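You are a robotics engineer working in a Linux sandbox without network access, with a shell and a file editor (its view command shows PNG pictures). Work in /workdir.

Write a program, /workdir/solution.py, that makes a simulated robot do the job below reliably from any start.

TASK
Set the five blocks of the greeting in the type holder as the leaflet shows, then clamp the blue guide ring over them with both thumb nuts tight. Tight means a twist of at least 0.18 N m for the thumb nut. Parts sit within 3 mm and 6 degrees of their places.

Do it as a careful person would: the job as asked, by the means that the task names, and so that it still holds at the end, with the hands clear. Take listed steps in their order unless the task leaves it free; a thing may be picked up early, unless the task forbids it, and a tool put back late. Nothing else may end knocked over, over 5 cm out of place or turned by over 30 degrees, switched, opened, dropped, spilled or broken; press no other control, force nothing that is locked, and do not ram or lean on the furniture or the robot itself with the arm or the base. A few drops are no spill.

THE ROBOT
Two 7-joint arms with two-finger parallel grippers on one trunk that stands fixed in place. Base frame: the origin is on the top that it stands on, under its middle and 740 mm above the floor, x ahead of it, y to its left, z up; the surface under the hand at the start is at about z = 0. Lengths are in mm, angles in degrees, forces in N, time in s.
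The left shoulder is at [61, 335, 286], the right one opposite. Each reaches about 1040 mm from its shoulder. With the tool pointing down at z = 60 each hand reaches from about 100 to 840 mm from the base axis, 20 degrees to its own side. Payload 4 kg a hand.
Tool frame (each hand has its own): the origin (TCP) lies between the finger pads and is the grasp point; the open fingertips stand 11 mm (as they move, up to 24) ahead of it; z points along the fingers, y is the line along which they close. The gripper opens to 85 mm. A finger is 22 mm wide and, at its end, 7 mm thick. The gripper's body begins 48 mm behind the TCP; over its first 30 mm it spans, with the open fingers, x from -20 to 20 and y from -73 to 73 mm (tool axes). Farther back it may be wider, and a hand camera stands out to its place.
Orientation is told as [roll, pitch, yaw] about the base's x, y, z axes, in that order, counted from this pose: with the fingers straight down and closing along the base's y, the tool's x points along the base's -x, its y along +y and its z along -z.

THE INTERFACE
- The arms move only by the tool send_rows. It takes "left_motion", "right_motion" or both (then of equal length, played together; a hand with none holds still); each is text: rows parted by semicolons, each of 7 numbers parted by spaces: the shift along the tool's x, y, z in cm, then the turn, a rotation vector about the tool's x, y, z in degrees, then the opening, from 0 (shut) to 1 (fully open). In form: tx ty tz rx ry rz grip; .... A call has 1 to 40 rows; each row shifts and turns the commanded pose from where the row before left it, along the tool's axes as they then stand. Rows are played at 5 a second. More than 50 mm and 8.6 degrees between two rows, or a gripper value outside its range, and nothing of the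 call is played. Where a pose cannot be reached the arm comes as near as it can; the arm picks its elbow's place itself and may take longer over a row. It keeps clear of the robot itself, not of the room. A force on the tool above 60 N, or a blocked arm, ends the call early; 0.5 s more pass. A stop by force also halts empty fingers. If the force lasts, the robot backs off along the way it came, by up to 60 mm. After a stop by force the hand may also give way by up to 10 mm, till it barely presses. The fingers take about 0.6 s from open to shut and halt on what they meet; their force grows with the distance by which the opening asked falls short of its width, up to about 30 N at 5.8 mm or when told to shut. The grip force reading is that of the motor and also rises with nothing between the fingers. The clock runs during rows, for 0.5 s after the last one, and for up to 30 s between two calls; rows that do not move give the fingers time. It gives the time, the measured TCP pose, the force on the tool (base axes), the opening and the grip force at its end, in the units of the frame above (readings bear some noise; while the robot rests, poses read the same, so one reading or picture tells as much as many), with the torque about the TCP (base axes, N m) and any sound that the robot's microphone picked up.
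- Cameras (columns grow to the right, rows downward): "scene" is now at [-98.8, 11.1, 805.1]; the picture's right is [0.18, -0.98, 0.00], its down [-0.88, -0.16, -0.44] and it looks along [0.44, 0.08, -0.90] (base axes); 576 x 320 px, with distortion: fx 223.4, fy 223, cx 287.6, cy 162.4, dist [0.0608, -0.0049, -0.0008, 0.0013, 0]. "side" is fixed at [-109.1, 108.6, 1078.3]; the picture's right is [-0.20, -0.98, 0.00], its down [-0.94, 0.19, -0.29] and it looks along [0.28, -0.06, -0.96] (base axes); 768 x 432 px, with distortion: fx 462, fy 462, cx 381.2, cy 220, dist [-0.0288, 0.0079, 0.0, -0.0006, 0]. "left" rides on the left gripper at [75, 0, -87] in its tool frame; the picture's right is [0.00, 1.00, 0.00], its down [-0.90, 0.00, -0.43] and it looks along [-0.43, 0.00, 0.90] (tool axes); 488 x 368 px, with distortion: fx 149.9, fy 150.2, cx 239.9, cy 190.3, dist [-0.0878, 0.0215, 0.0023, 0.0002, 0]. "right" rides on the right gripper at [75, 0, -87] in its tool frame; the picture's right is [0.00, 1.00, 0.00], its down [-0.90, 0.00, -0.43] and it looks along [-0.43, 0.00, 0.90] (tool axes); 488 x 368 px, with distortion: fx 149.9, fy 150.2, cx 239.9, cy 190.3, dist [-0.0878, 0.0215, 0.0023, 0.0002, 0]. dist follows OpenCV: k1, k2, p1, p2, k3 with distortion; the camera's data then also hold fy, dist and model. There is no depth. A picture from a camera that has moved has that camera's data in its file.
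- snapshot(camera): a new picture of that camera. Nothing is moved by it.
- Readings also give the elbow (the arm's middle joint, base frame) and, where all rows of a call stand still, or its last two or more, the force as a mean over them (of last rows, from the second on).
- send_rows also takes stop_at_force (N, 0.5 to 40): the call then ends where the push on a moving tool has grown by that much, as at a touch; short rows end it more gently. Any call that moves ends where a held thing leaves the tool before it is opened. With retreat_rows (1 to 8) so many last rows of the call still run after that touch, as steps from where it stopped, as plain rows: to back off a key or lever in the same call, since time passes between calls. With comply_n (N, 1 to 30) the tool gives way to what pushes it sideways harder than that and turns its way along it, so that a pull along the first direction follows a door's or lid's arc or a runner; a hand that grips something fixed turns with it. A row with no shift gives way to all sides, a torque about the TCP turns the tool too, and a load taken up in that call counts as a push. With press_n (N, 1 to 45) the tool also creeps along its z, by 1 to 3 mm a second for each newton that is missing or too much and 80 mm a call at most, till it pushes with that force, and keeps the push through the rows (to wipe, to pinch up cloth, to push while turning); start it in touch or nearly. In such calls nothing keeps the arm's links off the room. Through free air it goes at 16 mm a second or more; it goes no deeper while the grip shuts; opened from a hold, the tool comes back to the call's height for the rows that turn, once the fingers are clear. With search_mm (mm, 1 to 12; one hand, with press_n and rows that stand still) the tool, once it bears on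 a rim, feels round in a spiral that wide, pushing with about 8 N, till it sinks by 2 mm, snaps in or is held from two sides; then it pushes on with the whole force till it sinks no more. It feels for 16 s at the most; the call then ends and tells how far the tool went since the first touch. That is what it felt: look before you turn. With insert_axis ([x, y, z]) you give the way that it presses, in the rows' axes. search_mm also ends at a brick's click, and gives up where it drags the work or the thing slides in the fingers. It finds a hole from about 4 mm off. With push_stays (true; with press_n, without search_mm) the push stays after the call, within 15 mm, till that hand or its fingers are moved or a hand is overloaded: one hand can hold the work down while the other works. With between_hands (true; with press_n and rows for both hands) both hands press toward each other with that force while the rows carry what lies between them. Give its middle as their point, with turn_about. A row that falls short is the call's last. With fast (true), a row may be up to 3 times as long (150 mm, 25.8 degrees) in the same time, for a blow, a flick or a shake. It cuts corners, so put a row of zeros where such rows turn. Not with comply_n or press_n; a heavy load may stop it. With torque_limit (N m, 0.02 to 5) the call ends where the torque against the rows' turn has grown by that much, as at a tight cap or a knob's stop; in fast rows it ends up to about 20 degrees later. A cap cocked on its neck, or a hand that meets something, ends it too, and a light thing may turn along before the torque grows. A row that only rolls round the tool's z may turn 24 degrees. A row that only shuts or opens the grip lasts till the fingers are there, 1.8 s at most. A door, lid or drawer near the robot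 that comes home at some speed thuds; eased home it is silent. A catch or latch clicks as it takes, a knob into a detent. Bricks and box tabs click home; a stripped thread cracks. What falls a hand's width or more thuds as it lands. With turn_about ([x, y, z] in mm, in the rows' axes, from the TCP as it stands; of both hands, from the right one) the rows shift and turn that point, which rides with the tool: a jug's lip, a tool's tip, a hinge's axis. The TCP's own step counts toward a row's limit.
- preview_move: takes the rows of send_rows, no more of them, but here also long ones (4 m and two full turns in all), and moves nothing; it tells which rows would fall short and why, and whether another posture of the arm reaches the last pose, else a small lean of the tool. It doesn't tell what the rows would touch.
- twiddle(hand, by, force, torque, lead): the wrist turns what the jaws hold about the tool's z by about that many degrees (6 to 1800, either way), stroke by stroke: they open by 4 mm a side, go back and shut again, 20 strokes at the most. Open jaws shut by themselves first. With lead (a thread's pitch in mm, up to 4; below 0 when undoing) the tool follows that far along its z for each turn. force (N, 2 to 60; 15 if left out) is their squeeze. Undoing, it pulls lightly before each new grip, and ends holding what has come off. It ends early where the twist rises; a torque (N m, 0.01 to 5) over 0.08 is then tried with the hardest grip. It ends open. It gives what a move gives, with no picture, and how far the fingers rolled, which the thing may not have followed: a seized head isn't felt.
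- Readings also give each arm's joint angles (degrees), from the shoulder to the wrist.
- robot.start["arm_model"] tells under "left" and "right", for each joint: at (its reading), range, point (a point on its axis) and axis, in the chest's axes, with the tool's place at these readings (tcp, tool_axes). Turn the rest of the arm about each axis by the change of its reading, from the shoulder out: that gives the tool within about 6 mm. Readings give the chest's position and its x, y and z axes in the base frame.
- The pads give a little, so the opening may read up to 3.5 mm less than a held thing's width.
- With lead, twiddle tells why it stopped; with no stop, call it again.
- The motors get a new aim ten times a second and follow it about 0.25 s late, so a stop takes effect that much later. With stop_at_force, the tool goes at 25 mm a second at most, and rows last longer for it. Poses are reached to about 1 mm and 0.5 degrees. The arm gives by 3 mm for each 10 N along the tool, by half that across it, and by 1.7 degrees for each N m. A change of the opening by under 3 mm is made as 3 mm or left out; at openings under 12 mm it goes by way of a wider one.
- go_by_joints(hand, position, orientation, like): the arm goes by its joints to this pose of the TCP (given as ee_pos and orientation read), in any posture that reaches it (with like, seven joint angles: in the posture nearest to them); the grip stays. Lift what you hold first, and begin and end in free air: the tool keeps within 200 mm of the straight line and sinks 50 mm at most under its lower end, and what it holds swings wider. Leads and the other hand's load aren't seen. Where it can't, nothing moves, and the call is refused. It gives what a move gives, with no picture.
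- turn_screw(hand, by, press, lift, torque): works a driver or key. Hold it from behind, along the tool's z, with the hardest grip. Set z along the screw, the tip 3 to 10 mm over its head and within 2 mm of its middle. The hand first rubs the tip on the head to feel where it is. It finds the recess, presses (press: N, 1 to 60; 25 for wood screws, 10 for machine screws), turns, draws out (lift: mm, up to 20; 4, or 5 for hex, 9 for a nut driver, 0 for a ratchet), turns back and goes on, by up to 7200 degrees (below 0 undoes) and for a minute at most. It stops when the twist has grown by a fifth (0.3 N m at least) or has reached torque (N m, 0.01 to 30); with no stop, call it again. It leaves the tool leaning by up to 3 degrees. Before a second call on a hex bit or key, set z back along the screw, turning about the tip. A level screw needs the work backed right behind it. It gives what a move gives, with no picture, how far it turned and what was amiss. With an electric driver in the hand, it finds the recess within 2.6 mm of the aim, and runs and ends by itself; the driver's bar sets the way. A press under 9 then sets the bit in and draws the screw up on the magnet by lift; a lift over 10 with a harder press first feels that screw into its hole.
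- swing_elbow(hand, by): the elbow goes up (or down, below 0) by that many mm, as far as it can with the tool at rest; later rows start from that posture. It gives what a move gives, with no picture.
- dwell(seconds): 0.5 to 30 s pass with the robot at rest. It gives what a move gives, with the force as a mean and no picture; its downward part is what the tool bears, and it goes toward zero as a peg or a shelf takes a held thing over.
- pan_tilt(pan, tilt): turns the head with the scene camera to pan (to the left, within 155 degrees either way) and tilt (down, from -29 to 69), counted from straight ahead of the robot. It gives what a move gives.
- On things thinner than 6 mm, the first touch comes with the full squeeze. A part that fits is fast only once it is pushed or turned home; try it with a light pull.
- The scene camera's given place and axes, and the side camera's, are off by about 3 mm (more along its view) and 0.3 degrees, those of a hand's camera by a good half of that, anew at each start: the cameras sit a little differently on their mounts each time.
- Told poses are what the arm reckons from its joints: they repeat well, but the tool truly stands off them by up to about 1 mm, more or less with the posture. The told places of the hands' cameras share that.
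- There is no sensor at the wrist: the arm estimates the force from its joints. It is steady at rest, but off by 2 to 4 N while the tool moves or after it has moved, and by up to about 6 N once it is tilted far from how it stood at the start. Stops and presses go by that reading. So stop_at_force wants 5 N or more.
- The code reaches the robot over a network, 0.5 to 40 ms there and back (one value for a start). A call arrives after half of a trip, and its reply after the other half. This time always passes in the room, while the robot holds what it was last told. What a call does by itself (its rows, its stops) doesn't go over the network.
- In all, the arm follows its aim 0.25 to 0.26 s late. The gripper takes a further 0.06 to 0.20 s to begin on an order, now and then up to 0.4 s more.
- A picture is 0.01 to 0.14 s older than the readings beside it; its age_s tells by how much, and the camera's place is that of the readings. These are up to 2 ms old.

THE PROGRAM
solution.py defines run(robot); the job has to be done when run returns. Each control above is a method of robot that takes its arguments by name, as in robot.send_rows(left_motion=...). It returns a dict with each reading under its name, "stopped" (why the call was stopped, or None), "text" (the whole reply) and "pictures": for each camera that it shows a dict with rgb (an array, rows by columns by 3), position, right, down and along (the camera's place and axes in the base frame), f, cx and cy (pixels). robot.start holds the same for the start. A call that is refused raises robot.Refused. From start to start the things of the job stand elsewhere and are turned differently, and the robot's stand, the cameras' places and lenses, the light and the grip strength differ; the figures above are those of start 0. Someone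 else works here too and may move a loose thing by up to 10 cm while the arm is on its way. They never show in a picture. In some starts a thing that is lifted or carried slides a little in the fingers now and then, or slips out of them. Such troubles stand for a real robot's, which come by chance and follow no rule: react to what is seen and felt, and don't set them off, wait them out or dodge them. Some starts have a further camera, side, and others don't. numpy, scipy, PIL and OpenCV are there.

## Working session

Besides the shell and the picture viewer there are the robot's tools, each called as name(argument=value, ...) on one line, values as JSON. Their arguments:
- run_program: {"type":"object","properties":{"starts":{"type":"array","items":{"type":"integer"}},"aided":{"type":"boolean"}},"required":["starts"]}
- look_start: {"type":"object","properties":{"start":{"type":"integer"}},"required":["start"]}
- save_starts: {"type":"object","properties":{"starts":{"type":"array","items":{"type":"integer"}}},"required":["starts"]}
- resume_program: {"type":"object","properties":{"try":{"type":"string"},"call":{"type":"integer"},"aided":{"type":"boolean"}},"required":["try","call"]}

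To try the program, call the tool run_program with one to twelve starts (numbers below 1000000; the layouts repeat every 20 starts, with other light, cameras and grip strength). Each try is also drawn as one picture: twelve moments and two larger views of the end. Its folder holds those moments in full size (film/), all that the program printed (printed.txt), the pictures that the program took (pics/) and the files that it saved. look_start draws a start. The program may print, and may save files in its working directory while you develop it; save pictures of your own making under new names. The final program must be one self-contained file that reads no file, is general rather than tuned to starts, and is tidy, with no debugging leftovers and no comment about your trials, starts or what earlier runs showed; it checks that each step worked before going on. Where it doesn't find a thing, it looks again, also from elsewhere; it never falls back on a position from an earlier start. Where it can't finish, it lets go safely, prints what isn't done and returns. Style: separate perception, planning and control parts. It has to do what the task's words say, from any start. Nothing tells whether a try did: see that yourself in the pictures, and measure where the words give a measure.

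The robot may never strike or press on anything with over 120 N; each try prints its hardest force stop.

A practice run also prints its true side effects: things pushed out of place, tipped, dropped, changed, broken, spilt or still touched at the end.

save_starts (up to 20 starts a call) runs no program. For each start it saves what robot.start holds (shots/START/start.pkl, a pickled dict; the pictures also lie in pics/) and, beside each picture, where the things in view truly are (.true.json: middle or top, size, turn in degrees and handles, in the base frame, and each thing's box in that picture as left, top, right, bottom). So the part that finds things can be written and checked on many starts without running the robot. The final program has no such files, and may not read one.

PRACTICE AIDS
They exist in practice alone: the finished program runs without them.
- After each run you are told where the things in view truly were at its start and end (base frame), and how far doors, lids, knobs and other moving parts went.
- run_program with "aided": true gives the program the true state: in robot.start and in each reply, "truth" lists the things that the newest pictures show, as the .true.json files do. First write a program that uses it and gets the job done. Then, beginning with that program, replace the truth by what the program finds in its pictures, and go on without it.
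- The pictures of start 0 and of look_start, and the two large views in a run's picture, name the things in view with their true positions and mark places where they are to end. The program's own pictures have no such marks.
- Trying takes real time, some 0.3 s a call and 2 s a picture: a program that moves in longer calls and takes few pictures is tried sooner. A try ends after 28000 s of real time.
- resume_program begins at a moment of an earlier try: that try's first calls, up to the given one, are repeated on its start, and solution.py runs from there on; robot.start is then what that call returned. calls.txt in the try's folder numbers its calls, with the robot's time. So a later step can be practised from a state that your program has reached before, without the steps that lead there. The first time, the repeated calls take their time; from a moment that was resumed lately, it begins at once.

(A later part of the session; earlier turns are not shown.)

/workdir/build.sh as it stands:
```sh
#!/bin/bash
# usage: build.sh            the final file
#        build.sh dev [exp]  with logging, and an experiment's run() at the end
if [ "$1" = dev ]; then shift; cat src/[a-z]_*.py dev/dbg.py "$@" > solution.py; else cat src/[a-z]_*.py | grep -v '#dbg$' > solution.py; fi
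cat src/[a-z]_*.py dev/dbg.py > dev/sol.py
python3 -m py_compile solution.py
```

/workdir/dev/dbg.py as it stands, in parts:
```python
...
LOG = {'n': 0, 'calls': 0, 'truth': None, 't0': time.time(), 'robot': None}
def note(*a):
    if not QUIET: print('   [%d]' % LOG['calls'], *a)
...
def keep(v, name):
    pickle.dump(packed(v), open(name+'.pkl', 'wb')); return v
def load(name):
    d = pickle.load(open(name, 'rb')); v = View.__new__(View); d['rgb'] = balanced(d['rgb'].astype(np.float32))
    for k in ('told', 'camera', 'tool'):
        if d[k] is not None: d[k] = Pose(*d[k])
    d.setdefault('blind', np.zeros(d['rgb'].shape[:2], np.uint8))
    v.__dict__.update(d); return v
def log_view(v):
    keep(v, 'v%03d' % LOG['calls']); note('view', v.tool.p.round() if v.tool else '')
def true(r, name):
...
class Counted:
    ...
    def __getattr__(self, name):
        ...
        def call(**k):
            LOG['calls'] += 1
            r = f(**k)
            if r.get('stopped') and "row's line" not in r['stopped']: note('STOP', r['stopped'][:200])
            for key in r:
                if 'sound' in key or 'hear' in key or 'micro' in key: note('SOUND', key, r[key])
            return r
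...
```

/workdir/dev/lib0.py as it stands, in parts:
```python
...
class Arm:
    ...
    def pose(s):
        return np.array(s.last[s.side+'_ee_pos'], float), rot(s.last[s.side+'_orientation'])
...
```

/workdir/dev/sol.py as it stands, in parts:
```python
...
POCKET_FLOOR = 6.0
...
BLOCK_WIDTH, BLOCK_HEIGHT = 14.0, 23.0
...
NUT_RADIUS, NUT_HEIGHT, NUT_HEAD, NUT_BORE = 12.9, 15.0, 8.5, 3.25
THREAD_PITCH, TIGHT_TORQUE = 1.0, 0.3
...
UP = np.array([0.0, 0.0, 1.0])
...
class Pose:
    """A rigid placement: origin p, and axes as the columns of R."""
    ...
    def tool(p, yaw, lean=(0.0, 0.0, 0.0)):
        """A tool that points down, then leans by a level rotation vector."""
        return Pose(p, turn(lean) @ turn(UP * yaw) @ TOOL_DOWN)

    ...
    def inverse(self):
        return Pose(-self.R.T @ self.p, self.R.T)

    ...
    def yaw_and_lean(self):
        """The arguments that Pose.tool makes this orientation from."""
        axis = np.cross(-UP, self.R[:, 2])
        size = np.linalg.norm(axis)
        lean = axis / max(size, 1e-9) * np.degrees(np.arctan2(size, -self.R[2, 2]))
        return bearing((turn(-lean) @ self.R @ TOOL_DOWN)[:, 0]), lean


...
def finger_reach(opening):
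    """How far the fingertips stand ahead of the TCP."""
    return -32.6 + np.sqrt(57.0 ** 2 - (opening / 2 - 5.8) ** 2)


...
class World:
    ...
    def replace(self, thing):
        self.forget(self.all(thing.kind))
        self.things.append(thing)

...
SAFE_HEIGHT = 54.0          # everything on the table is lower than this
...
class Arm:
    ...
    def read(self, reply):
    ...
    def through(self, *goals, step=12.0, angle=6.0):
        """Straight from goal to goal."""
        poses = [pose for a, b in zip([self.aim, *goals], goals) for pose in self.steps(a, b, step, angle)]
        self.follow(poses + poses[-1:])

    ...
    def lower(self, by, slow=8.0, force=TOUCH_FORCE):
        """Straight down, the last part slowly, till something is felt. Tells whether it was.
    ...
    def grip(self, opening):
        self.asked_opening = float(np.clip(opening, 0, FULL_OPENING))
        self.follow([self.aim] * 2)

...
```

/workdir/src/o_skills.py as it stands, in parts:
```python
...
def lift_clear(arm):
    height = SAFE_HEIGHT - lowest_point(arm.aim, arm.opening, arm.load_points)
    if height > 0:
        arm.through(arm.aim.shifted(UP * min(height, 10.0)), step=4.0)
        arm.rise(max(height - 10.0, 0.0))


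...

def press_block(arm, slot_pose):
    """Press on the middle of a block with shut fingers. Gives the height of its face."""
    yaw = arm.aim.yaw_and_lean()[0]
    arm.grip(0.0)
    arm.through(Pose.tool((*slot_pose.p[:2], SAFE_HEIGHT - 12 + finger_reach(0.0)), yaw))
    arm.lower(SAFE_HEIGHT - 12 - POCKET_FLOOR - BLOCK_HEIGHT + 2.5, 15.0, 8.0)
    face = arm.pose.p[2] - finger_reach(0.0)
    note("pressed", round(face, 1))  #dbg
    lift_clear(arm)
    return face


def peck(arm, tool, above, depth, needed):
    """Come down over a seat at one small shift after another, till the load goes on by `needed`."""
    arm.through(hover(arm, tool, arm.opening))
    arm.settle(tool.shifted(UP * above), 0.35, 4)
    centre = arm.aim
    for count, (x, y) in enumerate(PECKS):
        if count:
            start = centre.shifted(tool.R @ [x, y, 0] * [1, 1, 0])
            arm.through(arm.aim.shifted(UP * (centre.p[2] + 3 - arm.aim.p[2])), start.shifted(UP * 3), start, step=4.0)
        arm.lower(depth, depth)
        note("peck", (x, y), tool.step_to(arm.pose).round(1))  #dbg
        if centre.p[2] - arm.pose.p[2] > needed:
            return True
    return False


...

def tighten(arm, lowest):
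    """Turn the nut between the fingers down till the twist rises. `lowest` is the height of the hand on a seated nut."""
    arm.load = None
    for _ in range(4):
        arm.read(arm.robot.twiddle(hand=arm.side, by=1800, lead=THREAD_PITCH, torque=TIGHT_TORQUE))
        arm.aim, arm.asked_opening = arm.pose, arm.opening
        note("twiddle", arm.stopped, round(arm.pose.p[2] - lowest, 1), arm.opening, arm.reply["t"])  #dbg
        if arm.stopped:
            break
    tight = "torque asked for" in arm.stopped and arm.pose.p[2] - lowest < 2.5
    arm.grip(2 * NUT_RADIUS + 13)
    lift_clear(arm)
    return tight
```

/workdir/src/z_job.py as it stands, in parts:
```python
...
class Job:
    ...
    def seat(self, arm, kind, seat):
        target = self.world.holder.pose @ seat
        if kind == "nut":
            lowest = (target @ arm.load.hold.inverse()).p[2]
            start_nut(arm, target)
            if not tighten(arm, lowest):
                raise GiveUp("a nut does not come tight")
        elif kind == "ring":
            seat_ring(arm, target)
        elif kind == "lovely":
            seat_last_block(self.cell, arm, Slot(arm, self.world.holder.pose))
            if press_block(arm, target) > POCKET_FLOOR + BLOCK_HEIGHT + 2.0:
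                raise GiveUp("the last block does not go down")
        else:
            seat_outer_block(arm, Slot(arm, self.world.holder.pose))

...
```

View /workdir/runs/012_start1/film.png

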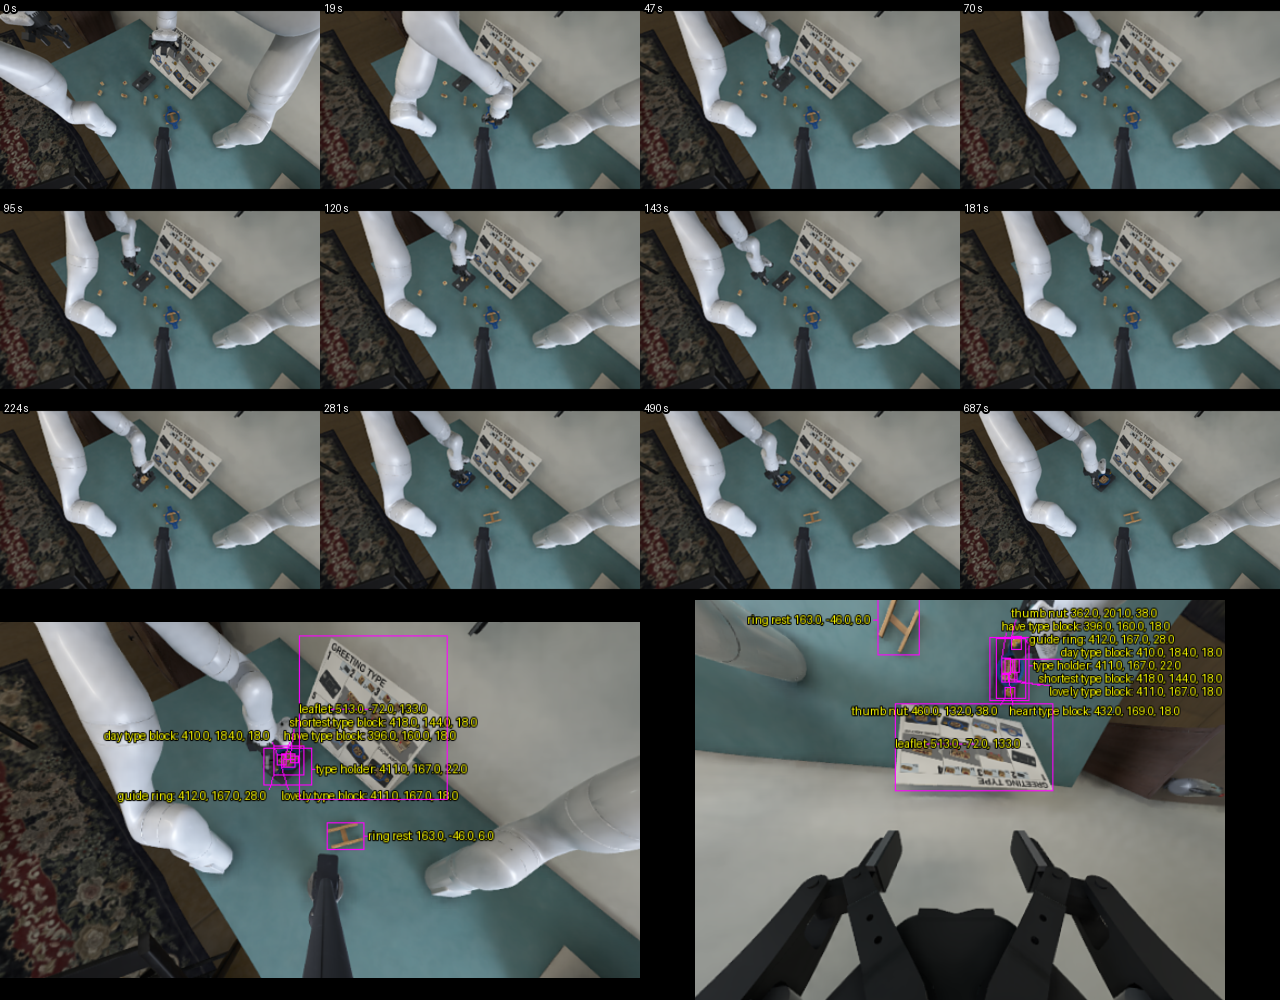

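```bash
cd /workdir && grep -v "track\|identify\|holder fit\|ring fit" runs/012_start1/printed.txt | cut -c1-150 | head -190
```

```text
   [6] hint holder [408. 166.   0.] 1 1.87
   [9] view [393. 135.  65.]
   [9] hint unknown [302.  71.  12.] 1 2.0
   [12] view [277.  48.  66.]
   [12] sureness lovely 0.48
   [12] hint ring [164. -45.  18.] 1 0.0
   [15] view [131. -54.  65.]
   [15] hint unknown [288. 281.  12.] 1 2.99
   [18] view [281. 247.  65.]
   [18] sureness heart 0.81
   [18] sureness have 0.71
   [18] hint holder [412. 168.   4.] 1 0.0
   [21] view [398. 136.  65.]
   [21] hint unknown [366. 450.  12.] 1 2.0
   [24] view [379. 419.  65.]
   [24] sureness day 0.64
   [24] sureness a 0.5
   [24] leaflet [453.99   0.9    0.  ] yaw -134.04 tilt 0.00
   [24] thing holder [412.18 167.67   3.54] yaw 145.19 tilt 0.01 True 0.0
   [24] thing lovely [259.27 139.26  11.52] yaw -178.76 tilt 0.01 True 0.48
   [24] thing nut [379.05   1.79   7.52] yaw 0.00 tilt 0.00 True 0.0
   [24] thing ring [164.62 -46.26  20.88] yaw -160.28 tilt 0.33 True 0.0
   [24] thing rest [164.62 -46.26   0.  ] yaw -160.28 tilt 0.00 False 0.0
   [24] thing nut [235.9   71.91   7.53] yaw -0.00 tilt 0.01 True 0.0
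   [24] thing heart [381.87 294.87  11.51] yaw 139.23 tilt 0.00 True 0.81
   [24] thing have [282.2  279.73  11.52] yaw -104.50 tilt 0.00 True 0.71
   [24] thing day [286.03 442.84  11.51] yaw 173.54 tilt 0.00 True 0.64
   [24] thing a [358.71 448.22  11.5 ] yaw 131.58 tilt 0.00 True 0.5
== checkpoint 24 ['a'] real 42
   [27] view [397. 136.  65.]
   [30] view [382. 183.  65.]
   [33] elbow [272. 254. 642.] [289.9 305.  637.1]
   [34] view [428. 198.  65.]
   [34] mount [-1.28 -0.47  3.75 -0.03  0.09 -0.  ] [411.5  166.89   0.11] yaw 145.17 tilt 0.01 0.93 564
   [34] move a left True [358.71 448.22  11.5 ] yaw 131.58 tilt 0.00 [418.28 145.11  17.61] yaw 145.17 tilt 0.01
   [38] view [360. 449.  78.]
   [38] sureness heart 1.25
   [38] sureness have 1.15
   [38] sureness a 0.91
   [41] grip a 14.0 [-0.2  0.   0.7 -0.3  0.2 -0.1]
   [42] in hand a [-0.39 -0.13  0.    0.   -0.    1.25] 0.177
   [47] view [391. 165.  91.]
   [47] in hand a [ 0.42  0.31  0.01  0.   -0.   -1.58] 0.137
   [49] settle [-0.35  0.14  0.2   0.08 -0.06 -0.29]
   [51] height 5.7 [ 1.5 -2.1  5.7]
   [52] pushed [-0.6  1.4  6.4] [-1.5, 2.2, 1.2]
   [53] view [420. 145.  43.]
   [53] peek before release 14.0 [-1.5, 2.2, 1.2]
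   [55] view [421. 144.  43.]
   [55] peek after release 19.3 [0.2, -0.1, -0.6]
   [58] view [420. 144.  79.]
== checkpoint 58 ['have'] real 102
   [58] move have left False [282.31 281.35  11.51] yaw -104.79 tilt 0.01 [460.  260.   11.5] yaw -104.79 tilt 0.00
   [62] view [287. 281.  76.]
   [62] sureness heart 2.27
   [62] sureness have 1.48
   [65] grip have 36.1 [ 0.3  0.3 -0.5  0.1 -0.   0. ]
   [66] in hand have [-0.37  0.09  0.03  0.   -0.01  0.17] 0.172
   [71] view [465. 260.  85.]
   [73] set down have -0.0
   [74] view [465. 260.  31.]
   [74] peek before release 36.1 [0.1, 1.1, -0.3]
   [76] view [465. 260.  31.]
   [76] peek after release 41.2 [0.2, 1.0, -0.9]
   [79] view [465. 260.  78.]
   [79] sureness have 0.29
   [81] move have left True [459.93 261.2   11.49] yaw -106.06 tilt 0.00 [396.54 160.68  17.66] yaw 145.19 tilt 0.00
   [85] view [459. 262.  78.]
   [85] sureness have 1.06
   [88] grip have 14.0 [-0.7  0.1  0.1  0.2 -0.1 -0.1]
   [89] in hand have [-0.96  0.06  0.01  0.    0.    0.68] 0.123
   [94] view [369. 180.  89.]
   [94] in hand have [ 0.1   0.07  0.02  0.    0.   -0.37] 0.157
   [97] settle [-0.08 -0.06  0.11  0.09  0.15 -0.17]
   [98] height 16.5 [ 1.7 -2.  16.5]
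   [101] height 5.8 [-0.9 -2.4  5.8]
   [102] pushed [-1.2  1.1  6.7] [-0.3, 3.3, -1.2]
   [103] view [398. 160.  42.]
   [103] peek before release 14.0 [-0.3, 3.3, -1.2]
   [105] view [399. 158.  42.]
   [105] peek after release 19.3 [0.7, 1.3, -1.2]
   [108] view [399. 159.  78.]
== checkpoint 108 ['heart'] real 186
   [110] move heart left True [380.38 296.17  11.48] yaw 140.38 tilt 0.00 [432.6  169.64  17.61] yaw 145.17 tilt 0.03
   [114] view [381. 296.  77.]
   [117] grip heart 14.0 [-1.  -0.2 -0.5  0.1  0.  -0. ]
   [118] in hand heart [ 0.51  0.12  0.01  0.   -0.   -0.41] 0.182
   [123] view [404. 191.  88.]
   [123] in hand heart [-0.03  0.02  0.01  0.   -0.    0.09] 0.15
   [126] settle [ 0.05 -0.18  0.17 -0.01 -0.01 -0.01]
   [128] height 5.9 [1.6 1.8 5.9]
   [129] pushed [-0.4  0.3  6.6] [-3.5, -2.8, -0.5]
   [130] view [433. 170.  42.]
   [130] peek before release 14.0 [-3.5, -2.8, -0.5]
   [132] view [433. 170.  42.]
   [132] peek after release 19.3 [-0.2, -0.2, -1.2]
   [135] view [435. 172.  78.]
== checkpoint 135 ['day'] real 225
   [135] move day left True [286.03 442.84  11.51] yaw 173.54 tilt 0.00 [410.29 185.74  17.87] yaw 145.12 tilt 0.01
   [139] view [285. 443.  77.]
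   [139] sureness day 1.27
   [142] grip day 14.0 [-1.2 -0.7 -0.5  0.1 -0.   0.2]
   [143] in hand day [ 0.27  0.19  0.01  0.   -0.    0.2 ] 0.143
   [148] view [382. 206.  89.]
   [148] in hand day [ 0.   -0.01  0.01  0.   -0.   -0.14] 0.141
   [150] settle [ 0.33 -0.   -0.36  0.2  -0.05 -0.02]
   [151] height 16.7 [ 2.   1.4 16.7]
   [154] height 5.8 [-0.9  2.2  5.8]
   [155] pushed [-0.8 -0.1  6.9] [-2.0, -2.1, -0.6]
   [156] view [411. 185.  42.]
   [156] peek before release 14.0 [-2.0, -2.1, -0.6]
   [158] view [413. 186.  42.]
   [158] peek after release 19.3 [0.1, -0.6, -0.7]
   [161] view [413. 186.  78.]
== checkpoint 161 ['lovely'] real 267
   [161] move lovely left True [259.27 139.26  11.52] yaw -178.76 tilt 0.01 [412.04 167.16  17.55] yaw 145.12 tilt 0.03
   [165] view [260. 140.  70.]
   [165] sureness lovely 0.76
   [168] grip lovely 54.3 [-0.5  0.4 -0.3 -0.1 -0.2 -0.1]
   [169] in hand lovely [-0.19  0.14  0.05  0.   -0.01 -0.04] 0.111
   [174] view [432. 196.  92.]
   [174] in hand lovely [ 0.17  0.08  0.03  0.   -0.01  0.32] 0.134
   [176] settle [ 0.32 -0.27  0.07  0.28  0.24 -0.13]
   [177] wedge False 2.7
   [179] upright [ 0.4  1.8 26. ] [0.5, 0.6, -1.3]
   [180] height 21.8 [ 0.6  2.2 21.8]
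   [182] height 12.5 [-0.   0.3 12.5]
   [183] view [412. 167.  51.]
   [183] peek before release 54.3 [-0.3, 0.5, -0.4]
   [185] view [412. 167.  51.]
   [185] peek after release 59.6 [-0.3, 0.5, -0.3]
   [191] pressed 28.9
   [194] view [411. 167.  78.]
== checkpoint 194 ['ring'] real 325
   [196] move ring left True [164.62 -46.26  20.88] yaw -160.28 tilt 0.33 [411.57 166.77  30.08] yaw -34.88 tilt 0.03
   [200] view [150.  -9.  78.]
   [203] grip ring 11.2 [-1.2  0.6 -0.3  0.  -0.  -0.1]
   [204] in hand ring [-0.16 -0.04 -0.12  0.25 -0.14  0.69] 1.0
   [209] view [363. 154.  78.]
   [209] in hand ring [ 0.05  0.08  0.05  0.02  0.05 -0.09] 1.0
   [213] settle [-0.12  0.32  0.06 -0.2   0.01 -0.02]
   [214] peck (0, 0) [-0.2 -0.3 -0.8 -0.3 -0.2  0.1]
   [215] view [391. 135.  46.]
   [215] peek before release 11.2 [-0.1, 0.0, 1.4]
   [217] view [391. 134.  46.]
   [217] peek after release 15.7 [-1.3, -0.4, 2.2]
   [220] view [391. 135.  80.]
== checkpoint 220 ['nut'] real 370
   [220] move nut left True [233.91  71.06   7.51] yaw -0.00 tilt 0.01 [461.54 132.57  37.55] yaw 9.99 tilt 0.02
   [224] view [235.  71.  77.]
   [227] grip nut 25.2 [-0.3  0.1 -0.5  0.3  0.  -0. ]
   [228] in hand nut [ 0.24 -0.16  0.01 -0.    0.    0.  ] 0.124
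   [233] view [433. 153.  81.]
   [236] view [381. 182.  65.]
   [236] in hand nut [-0.4   0.38  0.01  0.    0.   -0.  ] 0.118
   [241] settle [ 0.2  -0.23 -0.26  0.08 -0.05 -0.24]
   [243] peck (0, 0) [-0.3 -0.2  6.7 -0.1  0.2  0.2]
   [244] twiddle  3.9 38.4 354.9
   [245] twiddle  2.4 38.4 426.5
   [246] STOP the twist at the wrist rose to the torque asked for
   [246] twiddle the twist at the wrist rose to the torque asked for 0.7 38.4 464.8
   [250] view [460. 133.  77.]
== checkpoint 250 ['nut'] real 643
   [250] move nut left True [376.56   5.54   7.52] yaw -0.00 tilt 0.01 [362.6  200.7   37.71] yaw 10.13 tilt 0.02
   [254] view [377.   6.  77.]
   [257] grip nut 26.0 [-0.2  0.  -0.1 -0.1  0.1  0. ]
   [258] in hand nut [-0.1   0.13  0.03  0.    0.    0.  ] 0.102
   [263] view [335. 222.  81.]
   [263] in hand nut [0.07 0.09 0.03 0.   0.   0.  ] 0.119
   [268] settle [ 0.69 -0.65 -0.53 -0.19 -0.1   0.2 ]
   [270] peck (0, 0) [-0.1 -0.4  6.6  0.1  0.1 -0.2]
   [271] twiddle  4.8 38.9 560.5
   [272] twiddle  3.4 39.5 632.4
   [273] STOP the twist at the wrist rose to the torque asked for
   [273] twiddle the twist at the wrist rose to the torque asked for 3.3 39.2 683.6
Not done: nut (a nut does not come tight)
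```

```bash
cd /workdir && python3 - <<'EOF'
p='src/o_skills.py'; s=open(p).read()
a=s.index('def press_block'); b=s.index('def peck')
s=s[:a]+'''def feel_top(arm, point):
    """Press with shut fingers on a face that should be at this point. Gives how much higher it is."""
    yaw = arm.aim.yaw_and_lean()[0]
    arm.grip(0.0)
    start = max(point[2] + 13, SAFE_HEIGHT - 12)
    arm.through(Pose.tool((*point[:2], start + finger_reach(0.0)), yaw))
    arm.lower(start - point[2] + 2.5, 15.0, 8.0)
    excess = arm.pose.p[2] - finger_reach(0.0) - point[2]
    note("pressed", round(excess, 1))  #dbg
    lift_clear(arm)
    return excess


'''+s[b:]
a=s.index('def tighten')
s=s[:a]+'''def tighten(arm):
    """Turn the nut between the fingers down till the twist rises. Tells whether it did."""
    arm.load = None
    for _ in range(4):
        arm.read(arm.robot.twiddle(hand=arm.side, by=1800, lead=THREAD_PITCH, torque=TIGHT_TORQUE))
        arm.aim, arm.asked_opening = arm.pose, arm.opening
        note("twiddle", arm.pose.p, arm.opening, arm.reply["t"], arm.reply["text"][:500])  #dbg
        if arm.stopped:
            break
    tight = "torque asked for" in arm.stopped
    arm.grip(2 * NUT_RADIUS + 13)
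    lift_clear(arm)
    return tight


'''
open(p,'w').write(s)
p='src/z_job.py'; s=open(p).read()
s=s.replace('''            lowest = (target @ arm.load.hold.inverse()).p[2]
''','').replace("if not tighten(arm, lowest):","if not tighten(arm) or feel_top(arm, target(UP * NUT_HEIGHT / 2)) > 1.5:")
s=s.replace("if press_block(arm, target) > POCKET_FLOOR + BLOCK_HEIGHT + 2.0:","if feel_top(arm, target(UP * BLOCK_HEIGHT / 2)) > 2.0:")
open(p,'w').write(s)
p='dev/dbg.py'; s=open(p).read()
s=s.replace("""    keep(v, 'v%03d' % LOG['calls']); note""","""    v.truth = LOG['truth']
    keep(v, 'v%03d' % LOG['calls']); note""")
s=s.replace("""            for key in r:
""","""            if name == 'snapshot' and r.get('truth'): LOG['truth'] = r['truth']
            for line in r.get('text', '').split('\\n'):
                if any(w in line.lower() for w in ('sound', 'heard', 'thud', 'crack', 'click')): note('SOUND', line[:200])
            for key in r:
""")
open(p,'w').write(s)
EOF
./build.sh dev; cat shots/1/pics/000_scene.true.json | head -c 900
```

```text
{"time_s": 0.0, "things": [{"name": "type holder", "centre": [411.0, 166.0, 22.0], "size": [156.0, 92.0, 44.0], "yaw": -35.0, "tilt": 0, "foot_top_z": [0.0, 44.0], "box": [237, 107, 280, 146]}, {"name": "have type block", "centre": [281.0, 279.0, 12.0], "size": [36.0, 14.0, 23.0], "yaw": -104.0, "tilt": 0, "foot_top_z": [0.0, 23.0], "box": [217, 148, 230, 157]}, {"name": "shortest type block", "centre": [358.0, 447.0, 12.0], "size": [18.0, 14.0, 23.0], "yaw": 132.0, "tilt": 0, "foot_top_z": [0.0, 23.0], "box": [180, 127, 187, 134]}, {"name": "day type block", "centre": [287.0, 441.0, 12.0], "size": [31.0, 14.0, 23.0], "yaw": 174.0, "tilt": 0, "foot_top_z": [0.0, 23.0], "box": [175, 142, 184, 153]}, {"name": "heart type block",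 "centre": [379.0, 294.0, 12.0], "size": [23.0, 14.0, 23.0], "yaw": 141.0, "tilt": 0, "foot_top_z": [0.0, 23.0], "box": [221, 125, 229, 134]}, {"name": "lovely type
```

run_program(starts=[2,3,4,5], aided=true)

```text
start 2: the program ran to its end; ended at 706 s after 287 calls; force stops 0; side effects: none; picture: runs/013_start2/film.png
truly, at the start (base frame, mm): type holder middle [217.0, -74.0, 22.0], turned 80.0 degrees; have type block middle [410.0, 178.0, 12.0], turned -177.0 degrees; shortest type block middle [296.0, 67.0, 12.0], turned -148.0 degrees; day type block middle [424.0, -42.0, 12.0], turned 163.0 degrees; heart type block middle [284.0, 117.0, 12.0], turned 96.0 degrees; lovely type block middle [246.0, 119.0, 12.0], turned 73.0 degrees; guide ring middle [391.0, -212.0, 15.0], turned -86.0 degrees; thumb nut middle [350.0, 81.0, 8.0], turned -159.0 degrees; thumb nut middle [53.0, -108.0, 8.0], turned 130.0 degrees; leaflet middle [566.0, -13.0, 133.0], turned -93.0 degrees; ring rest middle [391.0, -212.0, 6.0], turned -86.0 degrees
truly, at the end (base frame, mm): type holder middle [218.0, -73.0, 22.0], turned 80.0 degrees; have type block middle [206.0, -62.0, 18.0], turned 79.0 degrees; shortest type block middle [201.0, -89.0, 18.0], turned 80.0 degrees; day type block middle [234.0, -65.0, 18.0], turned 80.0 degrees; heart type block middle [229.0, -92.0, 18.0], turned 80.0 degrees; lovely type block middle [218.0, -73.0, 18.0], turned 80.0 degrees; guide ring middle [218.0, -74.0, 28.0], turned -101.0 degrees; thumb nut middle [229.0, -14.0, 38.0], turned 167.0 degrees; thumb nut middle [207.0, -132.0, 38.0], turned 138.0 degrees; ring rest middle [392.0, -212.0, 6.0], turned -86.0 degrees; leaflet middle [566.0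, -13.0, 133.0], turned -93.0 degrees

   [257] view [  56. -106.   77.]
   [257] track nut [-1.6 -2.2 -0. ] 0.084
   [260] grip nut 26.0 [ 0.   0.2 -0.3 -0.1  0.  -0. ]
   [261] in hand nut [-0.02  0.44  0.    0.    0.    0.  ] 0.182
   [266] view [198. -99.  81.]
   [266] holder fit [218.1  -78.05   0.2 ] yaw 79.30 tilt 0.00 1.0 49 45
   [269] view [207. -40.  65.]
   [269] holder fit [218.73 -72.54   0.24] yaw 79.36 tilt 0.00 0.96 64 36
   [269] in hand nut [ 0.17 -0.07  0.01  0.   -0.    0.  ] 0.22
   [272] settle [-0.05 -0.21 -0.2   0.06 -0.18  0.06]
   [274] peck (0, 0) [-0.2 -0.6  6.5 -0.1  0.2 -0.1]
   [275] twiddle [ 207.4 -131.6   61.7] 38.8 582.8 t: 582.8
left_ee_pos: [207.4, -131.6, 61.7]
left_orientation: [-0.4, -0.1, -100.5]
left_wrist_force: [0.8, -0.5, -1.2]
left_mean force: [0.82, -0.37, -1.33]
left_torque: [-0.11, 0.05, 0.11]
left_grip_width: 38.8
left_gripper_force: 0.1
left_joint angles: [38.7, 57.9, -60.4, 95.7, 56.2, 61.9, 163.5]
left_elbow: [341.1, 115.1, 514.0]
right_ee_pos: [304.5, -621.1, 520.6]
right_orientation: [13.1, -7.6, -111.0]
right_wrist_force: [0.9, 1.8, 0.2]
right_mean force: [0.86, 1.76, 0.17]
right_torque: [-0
   [276] twiddle [ 207.5 -132.5   59.2] 38.4 654.8 t: 654.8
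left_ee_pos: [207.5, -132.5, 59.2]
left_orientation: [-0.2, 0.6, -100.8]
left_wrist_force: [1.3, -0.6, -0.4]
left_mean force: [1.2, -0.46, -0.53]
left_torque: [-0.11, 0.12, 0.15]
left_grip_width: 38.4
left_gripper_force: 0.0
left_joint angles: [39.4, 58.3, -60.1, 95.1, 56.2, 62.5, 163.6]
left_elbow: [339.8, 110.9, 512.2]
right_ee_pos: [304.5, -621.1, 520.6]
right_orientation: [13.1, -7.6, -111.0]
right_wrist_force: [0.8, 2.0, 0.2]
right_mean force: [0.86, 1.92, 0.29]
right_torque: [-0.2
   [277] STOP the twist at the wrist rose to the torque asked for
   [277] twiddle [ 207.8 -132.8   59.4] 38.4 693.9 t: 693.9
left_ee_pos: [207.8, -132.8, 59.4]
left_orientation: [0.5, 0.8, -29.1]
left_wrist_force: [1.8, -1.1, 0.0]
left_mean force: [1.91, -1.01, 0.0]
left_torque: [0.11, 0.24, -0.03]
left_grip_width: 38.4
left_gripper_force: 0.0
left_joint angles: [45.5, 51.2, -45.5, 94.9, 43.0, 54.0, 101.8]
left_elbow: [293.0, 103.1, 553.0]
right_ee_pos: [304.5, -621.1, 520.6]
right_orientation: [13.1, -7.6, -111.0]
right_wrist_force: [0.6, 1.9, 0.3]
right_mean force: [0.6, 1.9, 0.3]
right_torque: [-0.2, 0.17,
   [284] pressed 0.7
   [287] view [ 208. -132.   78.]
   [287] holder fit [219.52 -73.18  -0.27] yaw 79.55 tilt 0.02 1.0 78 34
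Done: the greeting is set, and the ring is clamped with both nuts tight.

start 3: the program ran to its end; ended at 1034 s after 549 calls; force stops 0; side effects: none; picture: runs/013_start3/film.png
truly, at the start (base frame, mm): type holder middle [269.0, 176.0, 22.0], turned 144.0 degrees; have type block middle [541.0, 252.0, 12.0], turned -59.0 degrees; shortest type block middle [438.0, 235.0, 12.0], turned -75.0 degrees; day type block middle [341.0, 343.0, 12.0], turned 177.0 degrees; heart type block middle [405.0, 311.0, 12.0], turned 60.0 degrees; lovely type block middle [313.0, 23.0, 12.0], turned -32.0 degrees; guide ring middle [144.0, -75.0, 15.0], turned -147.0 degrees; thumb nut middle [123.0, 69.0, 8.0], turned -94.0 degrees; thumb nut middle [63.0, 125.0, 8.0], turned -145.0 degrees; leaflet middle [454.0, -59.0, 133.0], turned -132.0 degrees; ring rest middle [144.0, -75.0, 6.0], turned -147.0 degrees
truly, at the end (base frame, mm): type holder middle [268.0, 177.0, 22.0], turned 144.0 degrees; have type block middle [284.0, 183.0, 18.0], turned -36.0 degrees; shortest type block middle [263.0, 199.0, 18.0], turned -36.0 degrees; day type block middle [268.0, 158.0, 18.0], turned -36.0 degrees; heart type block middle [247.0, 174.0, 18.0], turned -36.0 degrees; lovely type block middle [268.0, 177.0, 18.0], turned -36.0 degrees; guide ring middle [268.0, 177.0, 28.0], turned -36.0 degrees; thumb nut middle [220.0, 212.0, 38.0], turned -110.0 degrees; thumb nut middle [316.0, 141.0, 38.0], turned 154.0 degrees; leaflet middle [454.0, -59.0, 133.0], turned -132.0 degrees; ring rest middle [144.0, -75.0, 6.0], turned -147.0 degrees
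t [-0.4  0.6  0. ] 0.07
   [515] grip nut 25.8 [ 0.1 -0.5  0.1  0.2  0.1  0.1]
   [516] in hand nut [ 0.21  0.79  0.01  0.   -0.    0.  ] 0.142
   [521] view [294. 115.  81.]
   [521] holder fit [267.85 177.41   0.26] yaw -36.14 tilt 0.01 0.85 57 37
   [521] in hand nut [ 0.09 -0.06  0.    0.   -0.    0.  ] 0.135
   [526] settle [-0.58  0.02 -0.53 -0.41 -0.06  0.25]
   [528] peck (0, 0) [ 0.6  0.1 13.2  0.4  0.1 -0.3]
   [531] peck (0.6, 0) [ 0.3  0.1 13.7  0.4  0.1 -0.3]
   [534] peck (-0.6, 0) [-0.4 -0.2 13.7  0.4  0.1 -0.3]
   [537] peck (0, 0.6) [ 1.7 -0.5  6.7  0.4  0.1 -0.3]
   [538] twiddle [315.9 141.2  62.7] 39.1 903.5 t: 903.5
left_ee_pos: [-6.2, 703.7, 519.8]
left_orientation: [13.0, -7.3, 39.2]
left_wrist_force: [1.8, 0.3, 0.5]
left_mean force: [1.7, 0.24, 0.46]
left_torque: [0.22, 0.23, -0.01]
left_grip_width: 85.1
left_gripper_force: 0.0
left_joint angles: [-37.4, -1.1, 62.1, 69.6, 1.2, 96.0, -120.1]
left_elbow: [52.9, 335.1, 707.0]
right_ee_pos: [315.9, 141.2, 62.7]
right_orientation: [-0.4, -0.7, 43.6]
right_wrist_force: [1.0, 0.8, 0.4]
right_mean force: [1.02, 0.86, 0.37]
right_torque: [-0.14, -0.11, 0
   [539] twiddle [316.1 140.9  61.5] 38.4 975.3 t: 975.3
left_ee_pos: [-6.2, 703.7, 519.8]
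left_orientation: [13.0, -7.3, 39.2]
left_wrist_force: [1.6, 0.1, 0.6]
left_mean force: [1.65, 0.08, 0.56]
left_torque: [0.24, 0.19, -0.03]
left_grip_width: 85.1
left_gripper_force: 0.1
left_joint angles: [-37.5, -1.1, 62.1, 69.6, 1.2, 96.0, -120.1]
left_elbow: [52.9, 335.1, 707.0]
right_ee_pos: [316.1, 140.9, 61.5]
right_orientation: [-0.5, -0.2, 43.9]
right_wrist_force: [0.3, 0.8, 0.1]
right_mean force: [0.29, 0.78, 0.22]
right_torque: [-0.2, 0.18, 0.
   [540] STOP the twist at the wrist rose to the torque asked for
   [540] twiddle [316.1 141.1  59.7] 38.4 1023.1 t: 1023.1
left_ee_pos: [-6.2, 703.7, 519.8]
left_orientation: [13.0, -7.3, 39.2]
left_wrist_force: [1.5, 0.3, 0.2]
left_mean force: [1.46, 0.29, 0.22]
left_torque: [0.22, 0.14, -0.04]
left_grip_width: 85.1
left_gripper_force: 0.0
left_joint angles: [-37.5, -1.1, 62.1, 69.6, 1.2, 96.0, -120.1]
left_elbow: [52.9, 335.1, 707.0]
right_ee_pos: [316.1, 141.1, 59.7]
right_orientation: [-0.2, 0.8, -162.1]
right_wrist_force: [1.3, 1.4, 0.4]
right_mean force: [1.28, 1.34, 0.47]
right_torque: [-0.37, -0.01
   [546] pressed 0.5
   [549] view [316. 143.  79.]
   [549] holder fit [267.84 177.41   0.  ] yaw -36.14 tilt 0.00 0.19 6 0
Done: the greeting is set, and the ring is clamped with both nuts tight.

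start 4: the program crashed; ended at 288 s after 220 calls; force stops 0; side effects: ty ring is still touched; picture: runs/013_start4/film.png
truly, at the start (base frame, mm): type holder middle [333.0, 446.0, 22.0], turned 140.0 degrees; have type block middle [654.0, 484.0, 12.0], turned -163.0 degrees; shortest type block middle [402.0, 284.0, 12.0], turned -138.0 degrees; day type block middle [505.0, 568.0, 12.0], turned 29.0 degrees; heart type block middle [629.0, 524.0, 12.0], turned 62.0 degrees; lovely type block middle [461.0, 354.0, 12.0], turned -4.0 degrees; guide ring middle [272.0, 202.0, 15.0], turned -165.0 degrees; thumb nut middle [255.0, 389.0, 8.0], turned -75.0 degrees; thumb nut middle [237.0, 62.0, 8.0], turned 5.0 degrees; leaflet middle [556.0, 153.0, 133.0], turned -132.0 degrees; ring rest middle [272.0, 202.0, 6.0], turned -165.0 degrees
truly, at the end (base frame, mm): type holder middle [333.0, 446.0, 22.0], turned 140.0 degrees; have type block middle [317.0, 440.0, 18.0], turned 139.0 degrees; shortest type block middle [338.0, 423.0, 18.0], turned 140.0 degrees; day type block middle [334.0, 464.0, 18.0], turned 139.0 degrees; heart type block middle [354.0, 447.0, 18.0], turned 139.0 degrees; lovely type block middle [333.0, 446.0, 18.0], turned 140.0 degrees; guide ring middle [334.0, 446.0, 62.0], turned 139.0 degrees; thumb nut middle [255.0, 389.0, 8.0], turned -75.0 degrees; thumb nut middle [237.0, 62.0, 8.0], turned 5.0 degrees; ring rest middle [272.0, 202.0, 6.0], turned -165.0 degrees; leaflet middle [556.0, 153.0, 133.0], turned -132.0 degrees
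.1  0.2]
   [197] wiggle (0.6, 0) [-0.3 -0.3  6.1  0.6 -0.3  0.4]
   [200] wiggle (-0.6, 0) [-0.1  0.6  6.6  0.3 -0.1 -0. ]
   [203] wiggle (0, 0.6) [-0.7 -0.3  6.2  0.4 -0.2  0.4]
   [206] wiggle (0, -0.6) [0.4 1.1 6.4 0.2 0.  0.1]
   [209] wiggle (0.9, 0.9) [-0.4 -0.6  6.7  0.6 -0.1  0.5]
   [212] wiggle (-0.9, -0.9) [ 0.2  1.2  5.9  0.2 -0.3 -0. ]
   [215] wiggle (0.9, -0.9) [ 0.6  0.8  6.4  0.1 -0.1  0.2]
   [218] wiggle (-0.9, 0.9) [-0.6  0.3  6.6  0.3  0.2 -0. ]
Trying again: the ring does not go down over the blocks
Trying again: no place to set the ring down
Trying again: no place to set the ring down
Trying again: no place to set the ring down
Trying again: no place to set the ring down
Trying again: no place to set the ring down
Trying again: no place to set the ring down
Trying again: no place to set the ring down
Trying again: no place to set the ring down
Trying again: no place to set the ring down
Trying again: no place to set the ring down
Trying again: no place to set the ring down
Not done: ring, nut, nut (too many setbacks)
Traceback (most recent call last):
  File "solution.py", line 2353, in conclude
    work()
    ~~~~^^
  File "solution.py", line 2230, in run
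    self.work()
    ~~~~~~~~~^^
  File "solution.py", line 2235, in work
    self.persist(partial(self.deliver, self.to_do[0]))
    ~~~~~~~~~~~~^^^^^^^^^^^^^^^^^^^^^^^^^^^^^^^^^^^^^^
  File "solution.py", line 2247, in persist
    raise GiveUp("too many setbacks")
<run_path>.GiveUp: too many setbacks

During handling of the above exception, another exception occurred:

Traceback (most recent call last):
  File "solution.py", line 2436, in run
    plain_run(Counted(robot))
    ~~~~~~~~~^^^^^^^^^^^^^^^^
  File "solution.py", line 2364, in run
    conclude(job, job.run)
    ~~~~~~~~^^^^^^^^^^^^^^
  File "solution.py", line 2357, in conclude
    job.recover()
    ~~~~~~~~~~~^^
  File "solution.py", line 2348, in recover
    set_down(self.cell, arm, drop_off(arm.side, arm.load.kind, arm.load.grasp, arm.pose.p, self.world))
    ~~~~~~~~^^^^^^^^^^^^^^^^^^^^^^^^^^^^^^^^^^^^^^^^^^^^^^^^^^^^^^^^^^^^^^^^^^^^^^^^^^^^^^^^^^^^^^^^^^^
  File "solution.py", line 2015, in set_down
    raise Setback(f"no place to set the {kind} down")
<run_path>.Setback: no place to set the ring down

start 5: the program ran to its end; ended at 821 s after 374 calls; force stops 0; side effects: none; picture: runs/013_start5/film.png
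truly, at the start (base frame, mm): type holder middle [443.0, 293.0, 22.0], turned 44.0 degrees; have type block middle [593.0, 215.0, 12.0], turned -72.0 degrees; shortest type block middle [502.0, 183.0, 12.0], turned 175.0 degrees; day type block middle [421.0, 64.0, 12.0], turned 110.0 degrees; heart type block middle [410.0, 403.0, 12.0], turned -74.0 degrees; lovely type block middle [446.0, 454.0, 12.0], turned 55.0 degrees; guide ring middle [308.0, -29.0, 15.0], turned -131.0 degrees; thumb nut middle [212.0, 198.0, 8.0], turned 158.0 degrees; thumb nut middle [304.0, 81.0, 8.0], turned -38.0 degrees; ring rest middle [308.0, -29.0, 6.0], turned -131.0 degrees; leaflet middle [609.0, 13.0, 133.0], turned -135.0 degrees
truly, at the end (base frame, mm): type holder middle [443.0, 293.0, 22.0], turned 43.0 degrees; have type block middle [440.0, 309.0, 18.0], turned 43.0 degrees; shortest type block middle [419.0, 291.0, 18.0], turned 43.0 degrees; day type block middle [461.0, 290.0, 18.0], turned 43.0 degrees; heart type block middle [441.0, 271.0, 18.0], turned 43.0 degrees; lovely type block middle [443.0, 292.0, 18.0], turned 43.0 degrees; guide ring middle [442.0, 292.0, 28.0], turned 43.0 degrees; thumb nut middle [399.0, 251.0, 38.0], turned 133.0 degrees; thumb nut middle [486.0, 334.0, 38.0], turned -17.0 degrees; ring rest middle [308.0, -29.0, 6.0], turned -131.0 degrees; leaflet middle [609.0, 13.0, 133.0], turned -135.0 degrees
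0.01
   [344] view [338. 201.  76.]
   [344] holder fit [443.16 292.49  -1.08] yaw 43.54 tilt 0.06 0.84 49 29
   [344] track nut [0.  0.1 0. ] 0.046
   [347] grip nut 25.7 [ 0.1  0.1 -1.2 -0.1  0.  -0.1]
   [348] in hand nut [0.84 0.31 0.03 0.   0.   0.  ] 0.117
   [353] view [366. 261.  79.]
   [353] holder fit [443.27 291.73  -0.32] yaw 43.42 tilt 0.02 0.74 59 42
   [353] in hand nut [0.03 0.06 0.03 0.   0.   0.  ] 0.13
   [356] settle [ 0.09 -0.07  0.67 -0.33  0.01  0.02]
   [358] peck (0, 0) [ 0.4 -0.2 14.1  0.3 -0.   0.1]
   [361] peck (0.6, 0) [ 1.1 -0.5  6.8  0.2 -0.1  0.1]
   [362] twiddle [399.7 250.4  60.3] 38.4 698.8 t: 698.8
left_ee_pos: [399.7, 250.4, 60.3]
left_orientation: [0.1, -0.3, -56.8]
left_wrist_force: [-0.4, -1.2, -0.9]
left_mean force: [-0.51, -1.3, -0.93]
left_torque: [0.07, -0.07, 0.08]
left_grip_width: 38.4
left_gripper_force: 0.1
left_joint angles: [-27.8, 47.8, -61.7, 122.7, 60.4, 48.6, 164.2]
left_elbow: [328.1, 482.1, 572.0]
right_ee_pos: [403.9, -169.8, 519.8]
right_orientation: [13.1, -7.1, -35.7]
right_wrist_force: [-0.6, -0.4, -1.3]
right_mean force: [-0.52, -0.35, -1.25]
right_torque
   [363] twiddle [400.7 250.2  57.7] 38.4 770.0 t: 770.0
left_ee_pos: [400.7, 250.2, 57.7]
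left_orientation: [-0.4, -0.7, -56.9]
left_wrist_force: [-0.7, -1.6, -0.1]
left_mean force: [-0.93, -1.36, -0.18]
left_torque: [0.0, -0.14, 0.0]
left_grip_width: 38.4
left_gripper_force: 0.1
left_joint angles: [-28.1, 48.2, -61.3, 122.5, 60.3, 48.0, 165.1]
left_elbow: [330.1, 484.0, 569.9]
right_ee_pos: [403.9, -169.8, 519.8]
right_orientation: [13.1, -7.1, -35.7]
right_wrist_force: [-0.5, -0.3, -1.4]
right_mean force: [-0.52, -0.45, -1.4]
right_torque:
   [364] STOP the twist at the wrist rose to the torque asked for
   [364] twiddle [399.7 250.6  56.2] 37.9 809.0 t: 809.0
left_ee_pos: [399.7, 250.6, 56.2]
left_orientation: [-0.4, 0.2, 26.2]
left_wrist_force: [1.0, -1.5, -1.3]
left_mean force: [0.95, -1.39, -1.26]
left_torque: [0.17, 0.09, 0.01]
left_grip_width: 37.9
left_gripper_force: 0.0
left_joint angles: [-17.4, 38.4, -42.1, 122.9, 45.1, 35.3, 96.5]
left_elbow: [304.0, 414.1, 618.0]
right_ee_pos: [403.9, -169.8, 519.8]
right_orientation: [13.1, -7.1, -35.7]
right_wrist_force: [-0.6, -0.5, -1.4]
right_mean force: [-0.58, -0.48, -1.39]
right_torque: [0
   [371] pressed 1.3
   [374] view [400. 251.  78.]
   [374] holder fit [442.91 292.05   0.31] yaw 43.61 tilt 0.01 0.86 50 19
Done: the greeting is set, and the ring is clamped with both nuts tight.
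```

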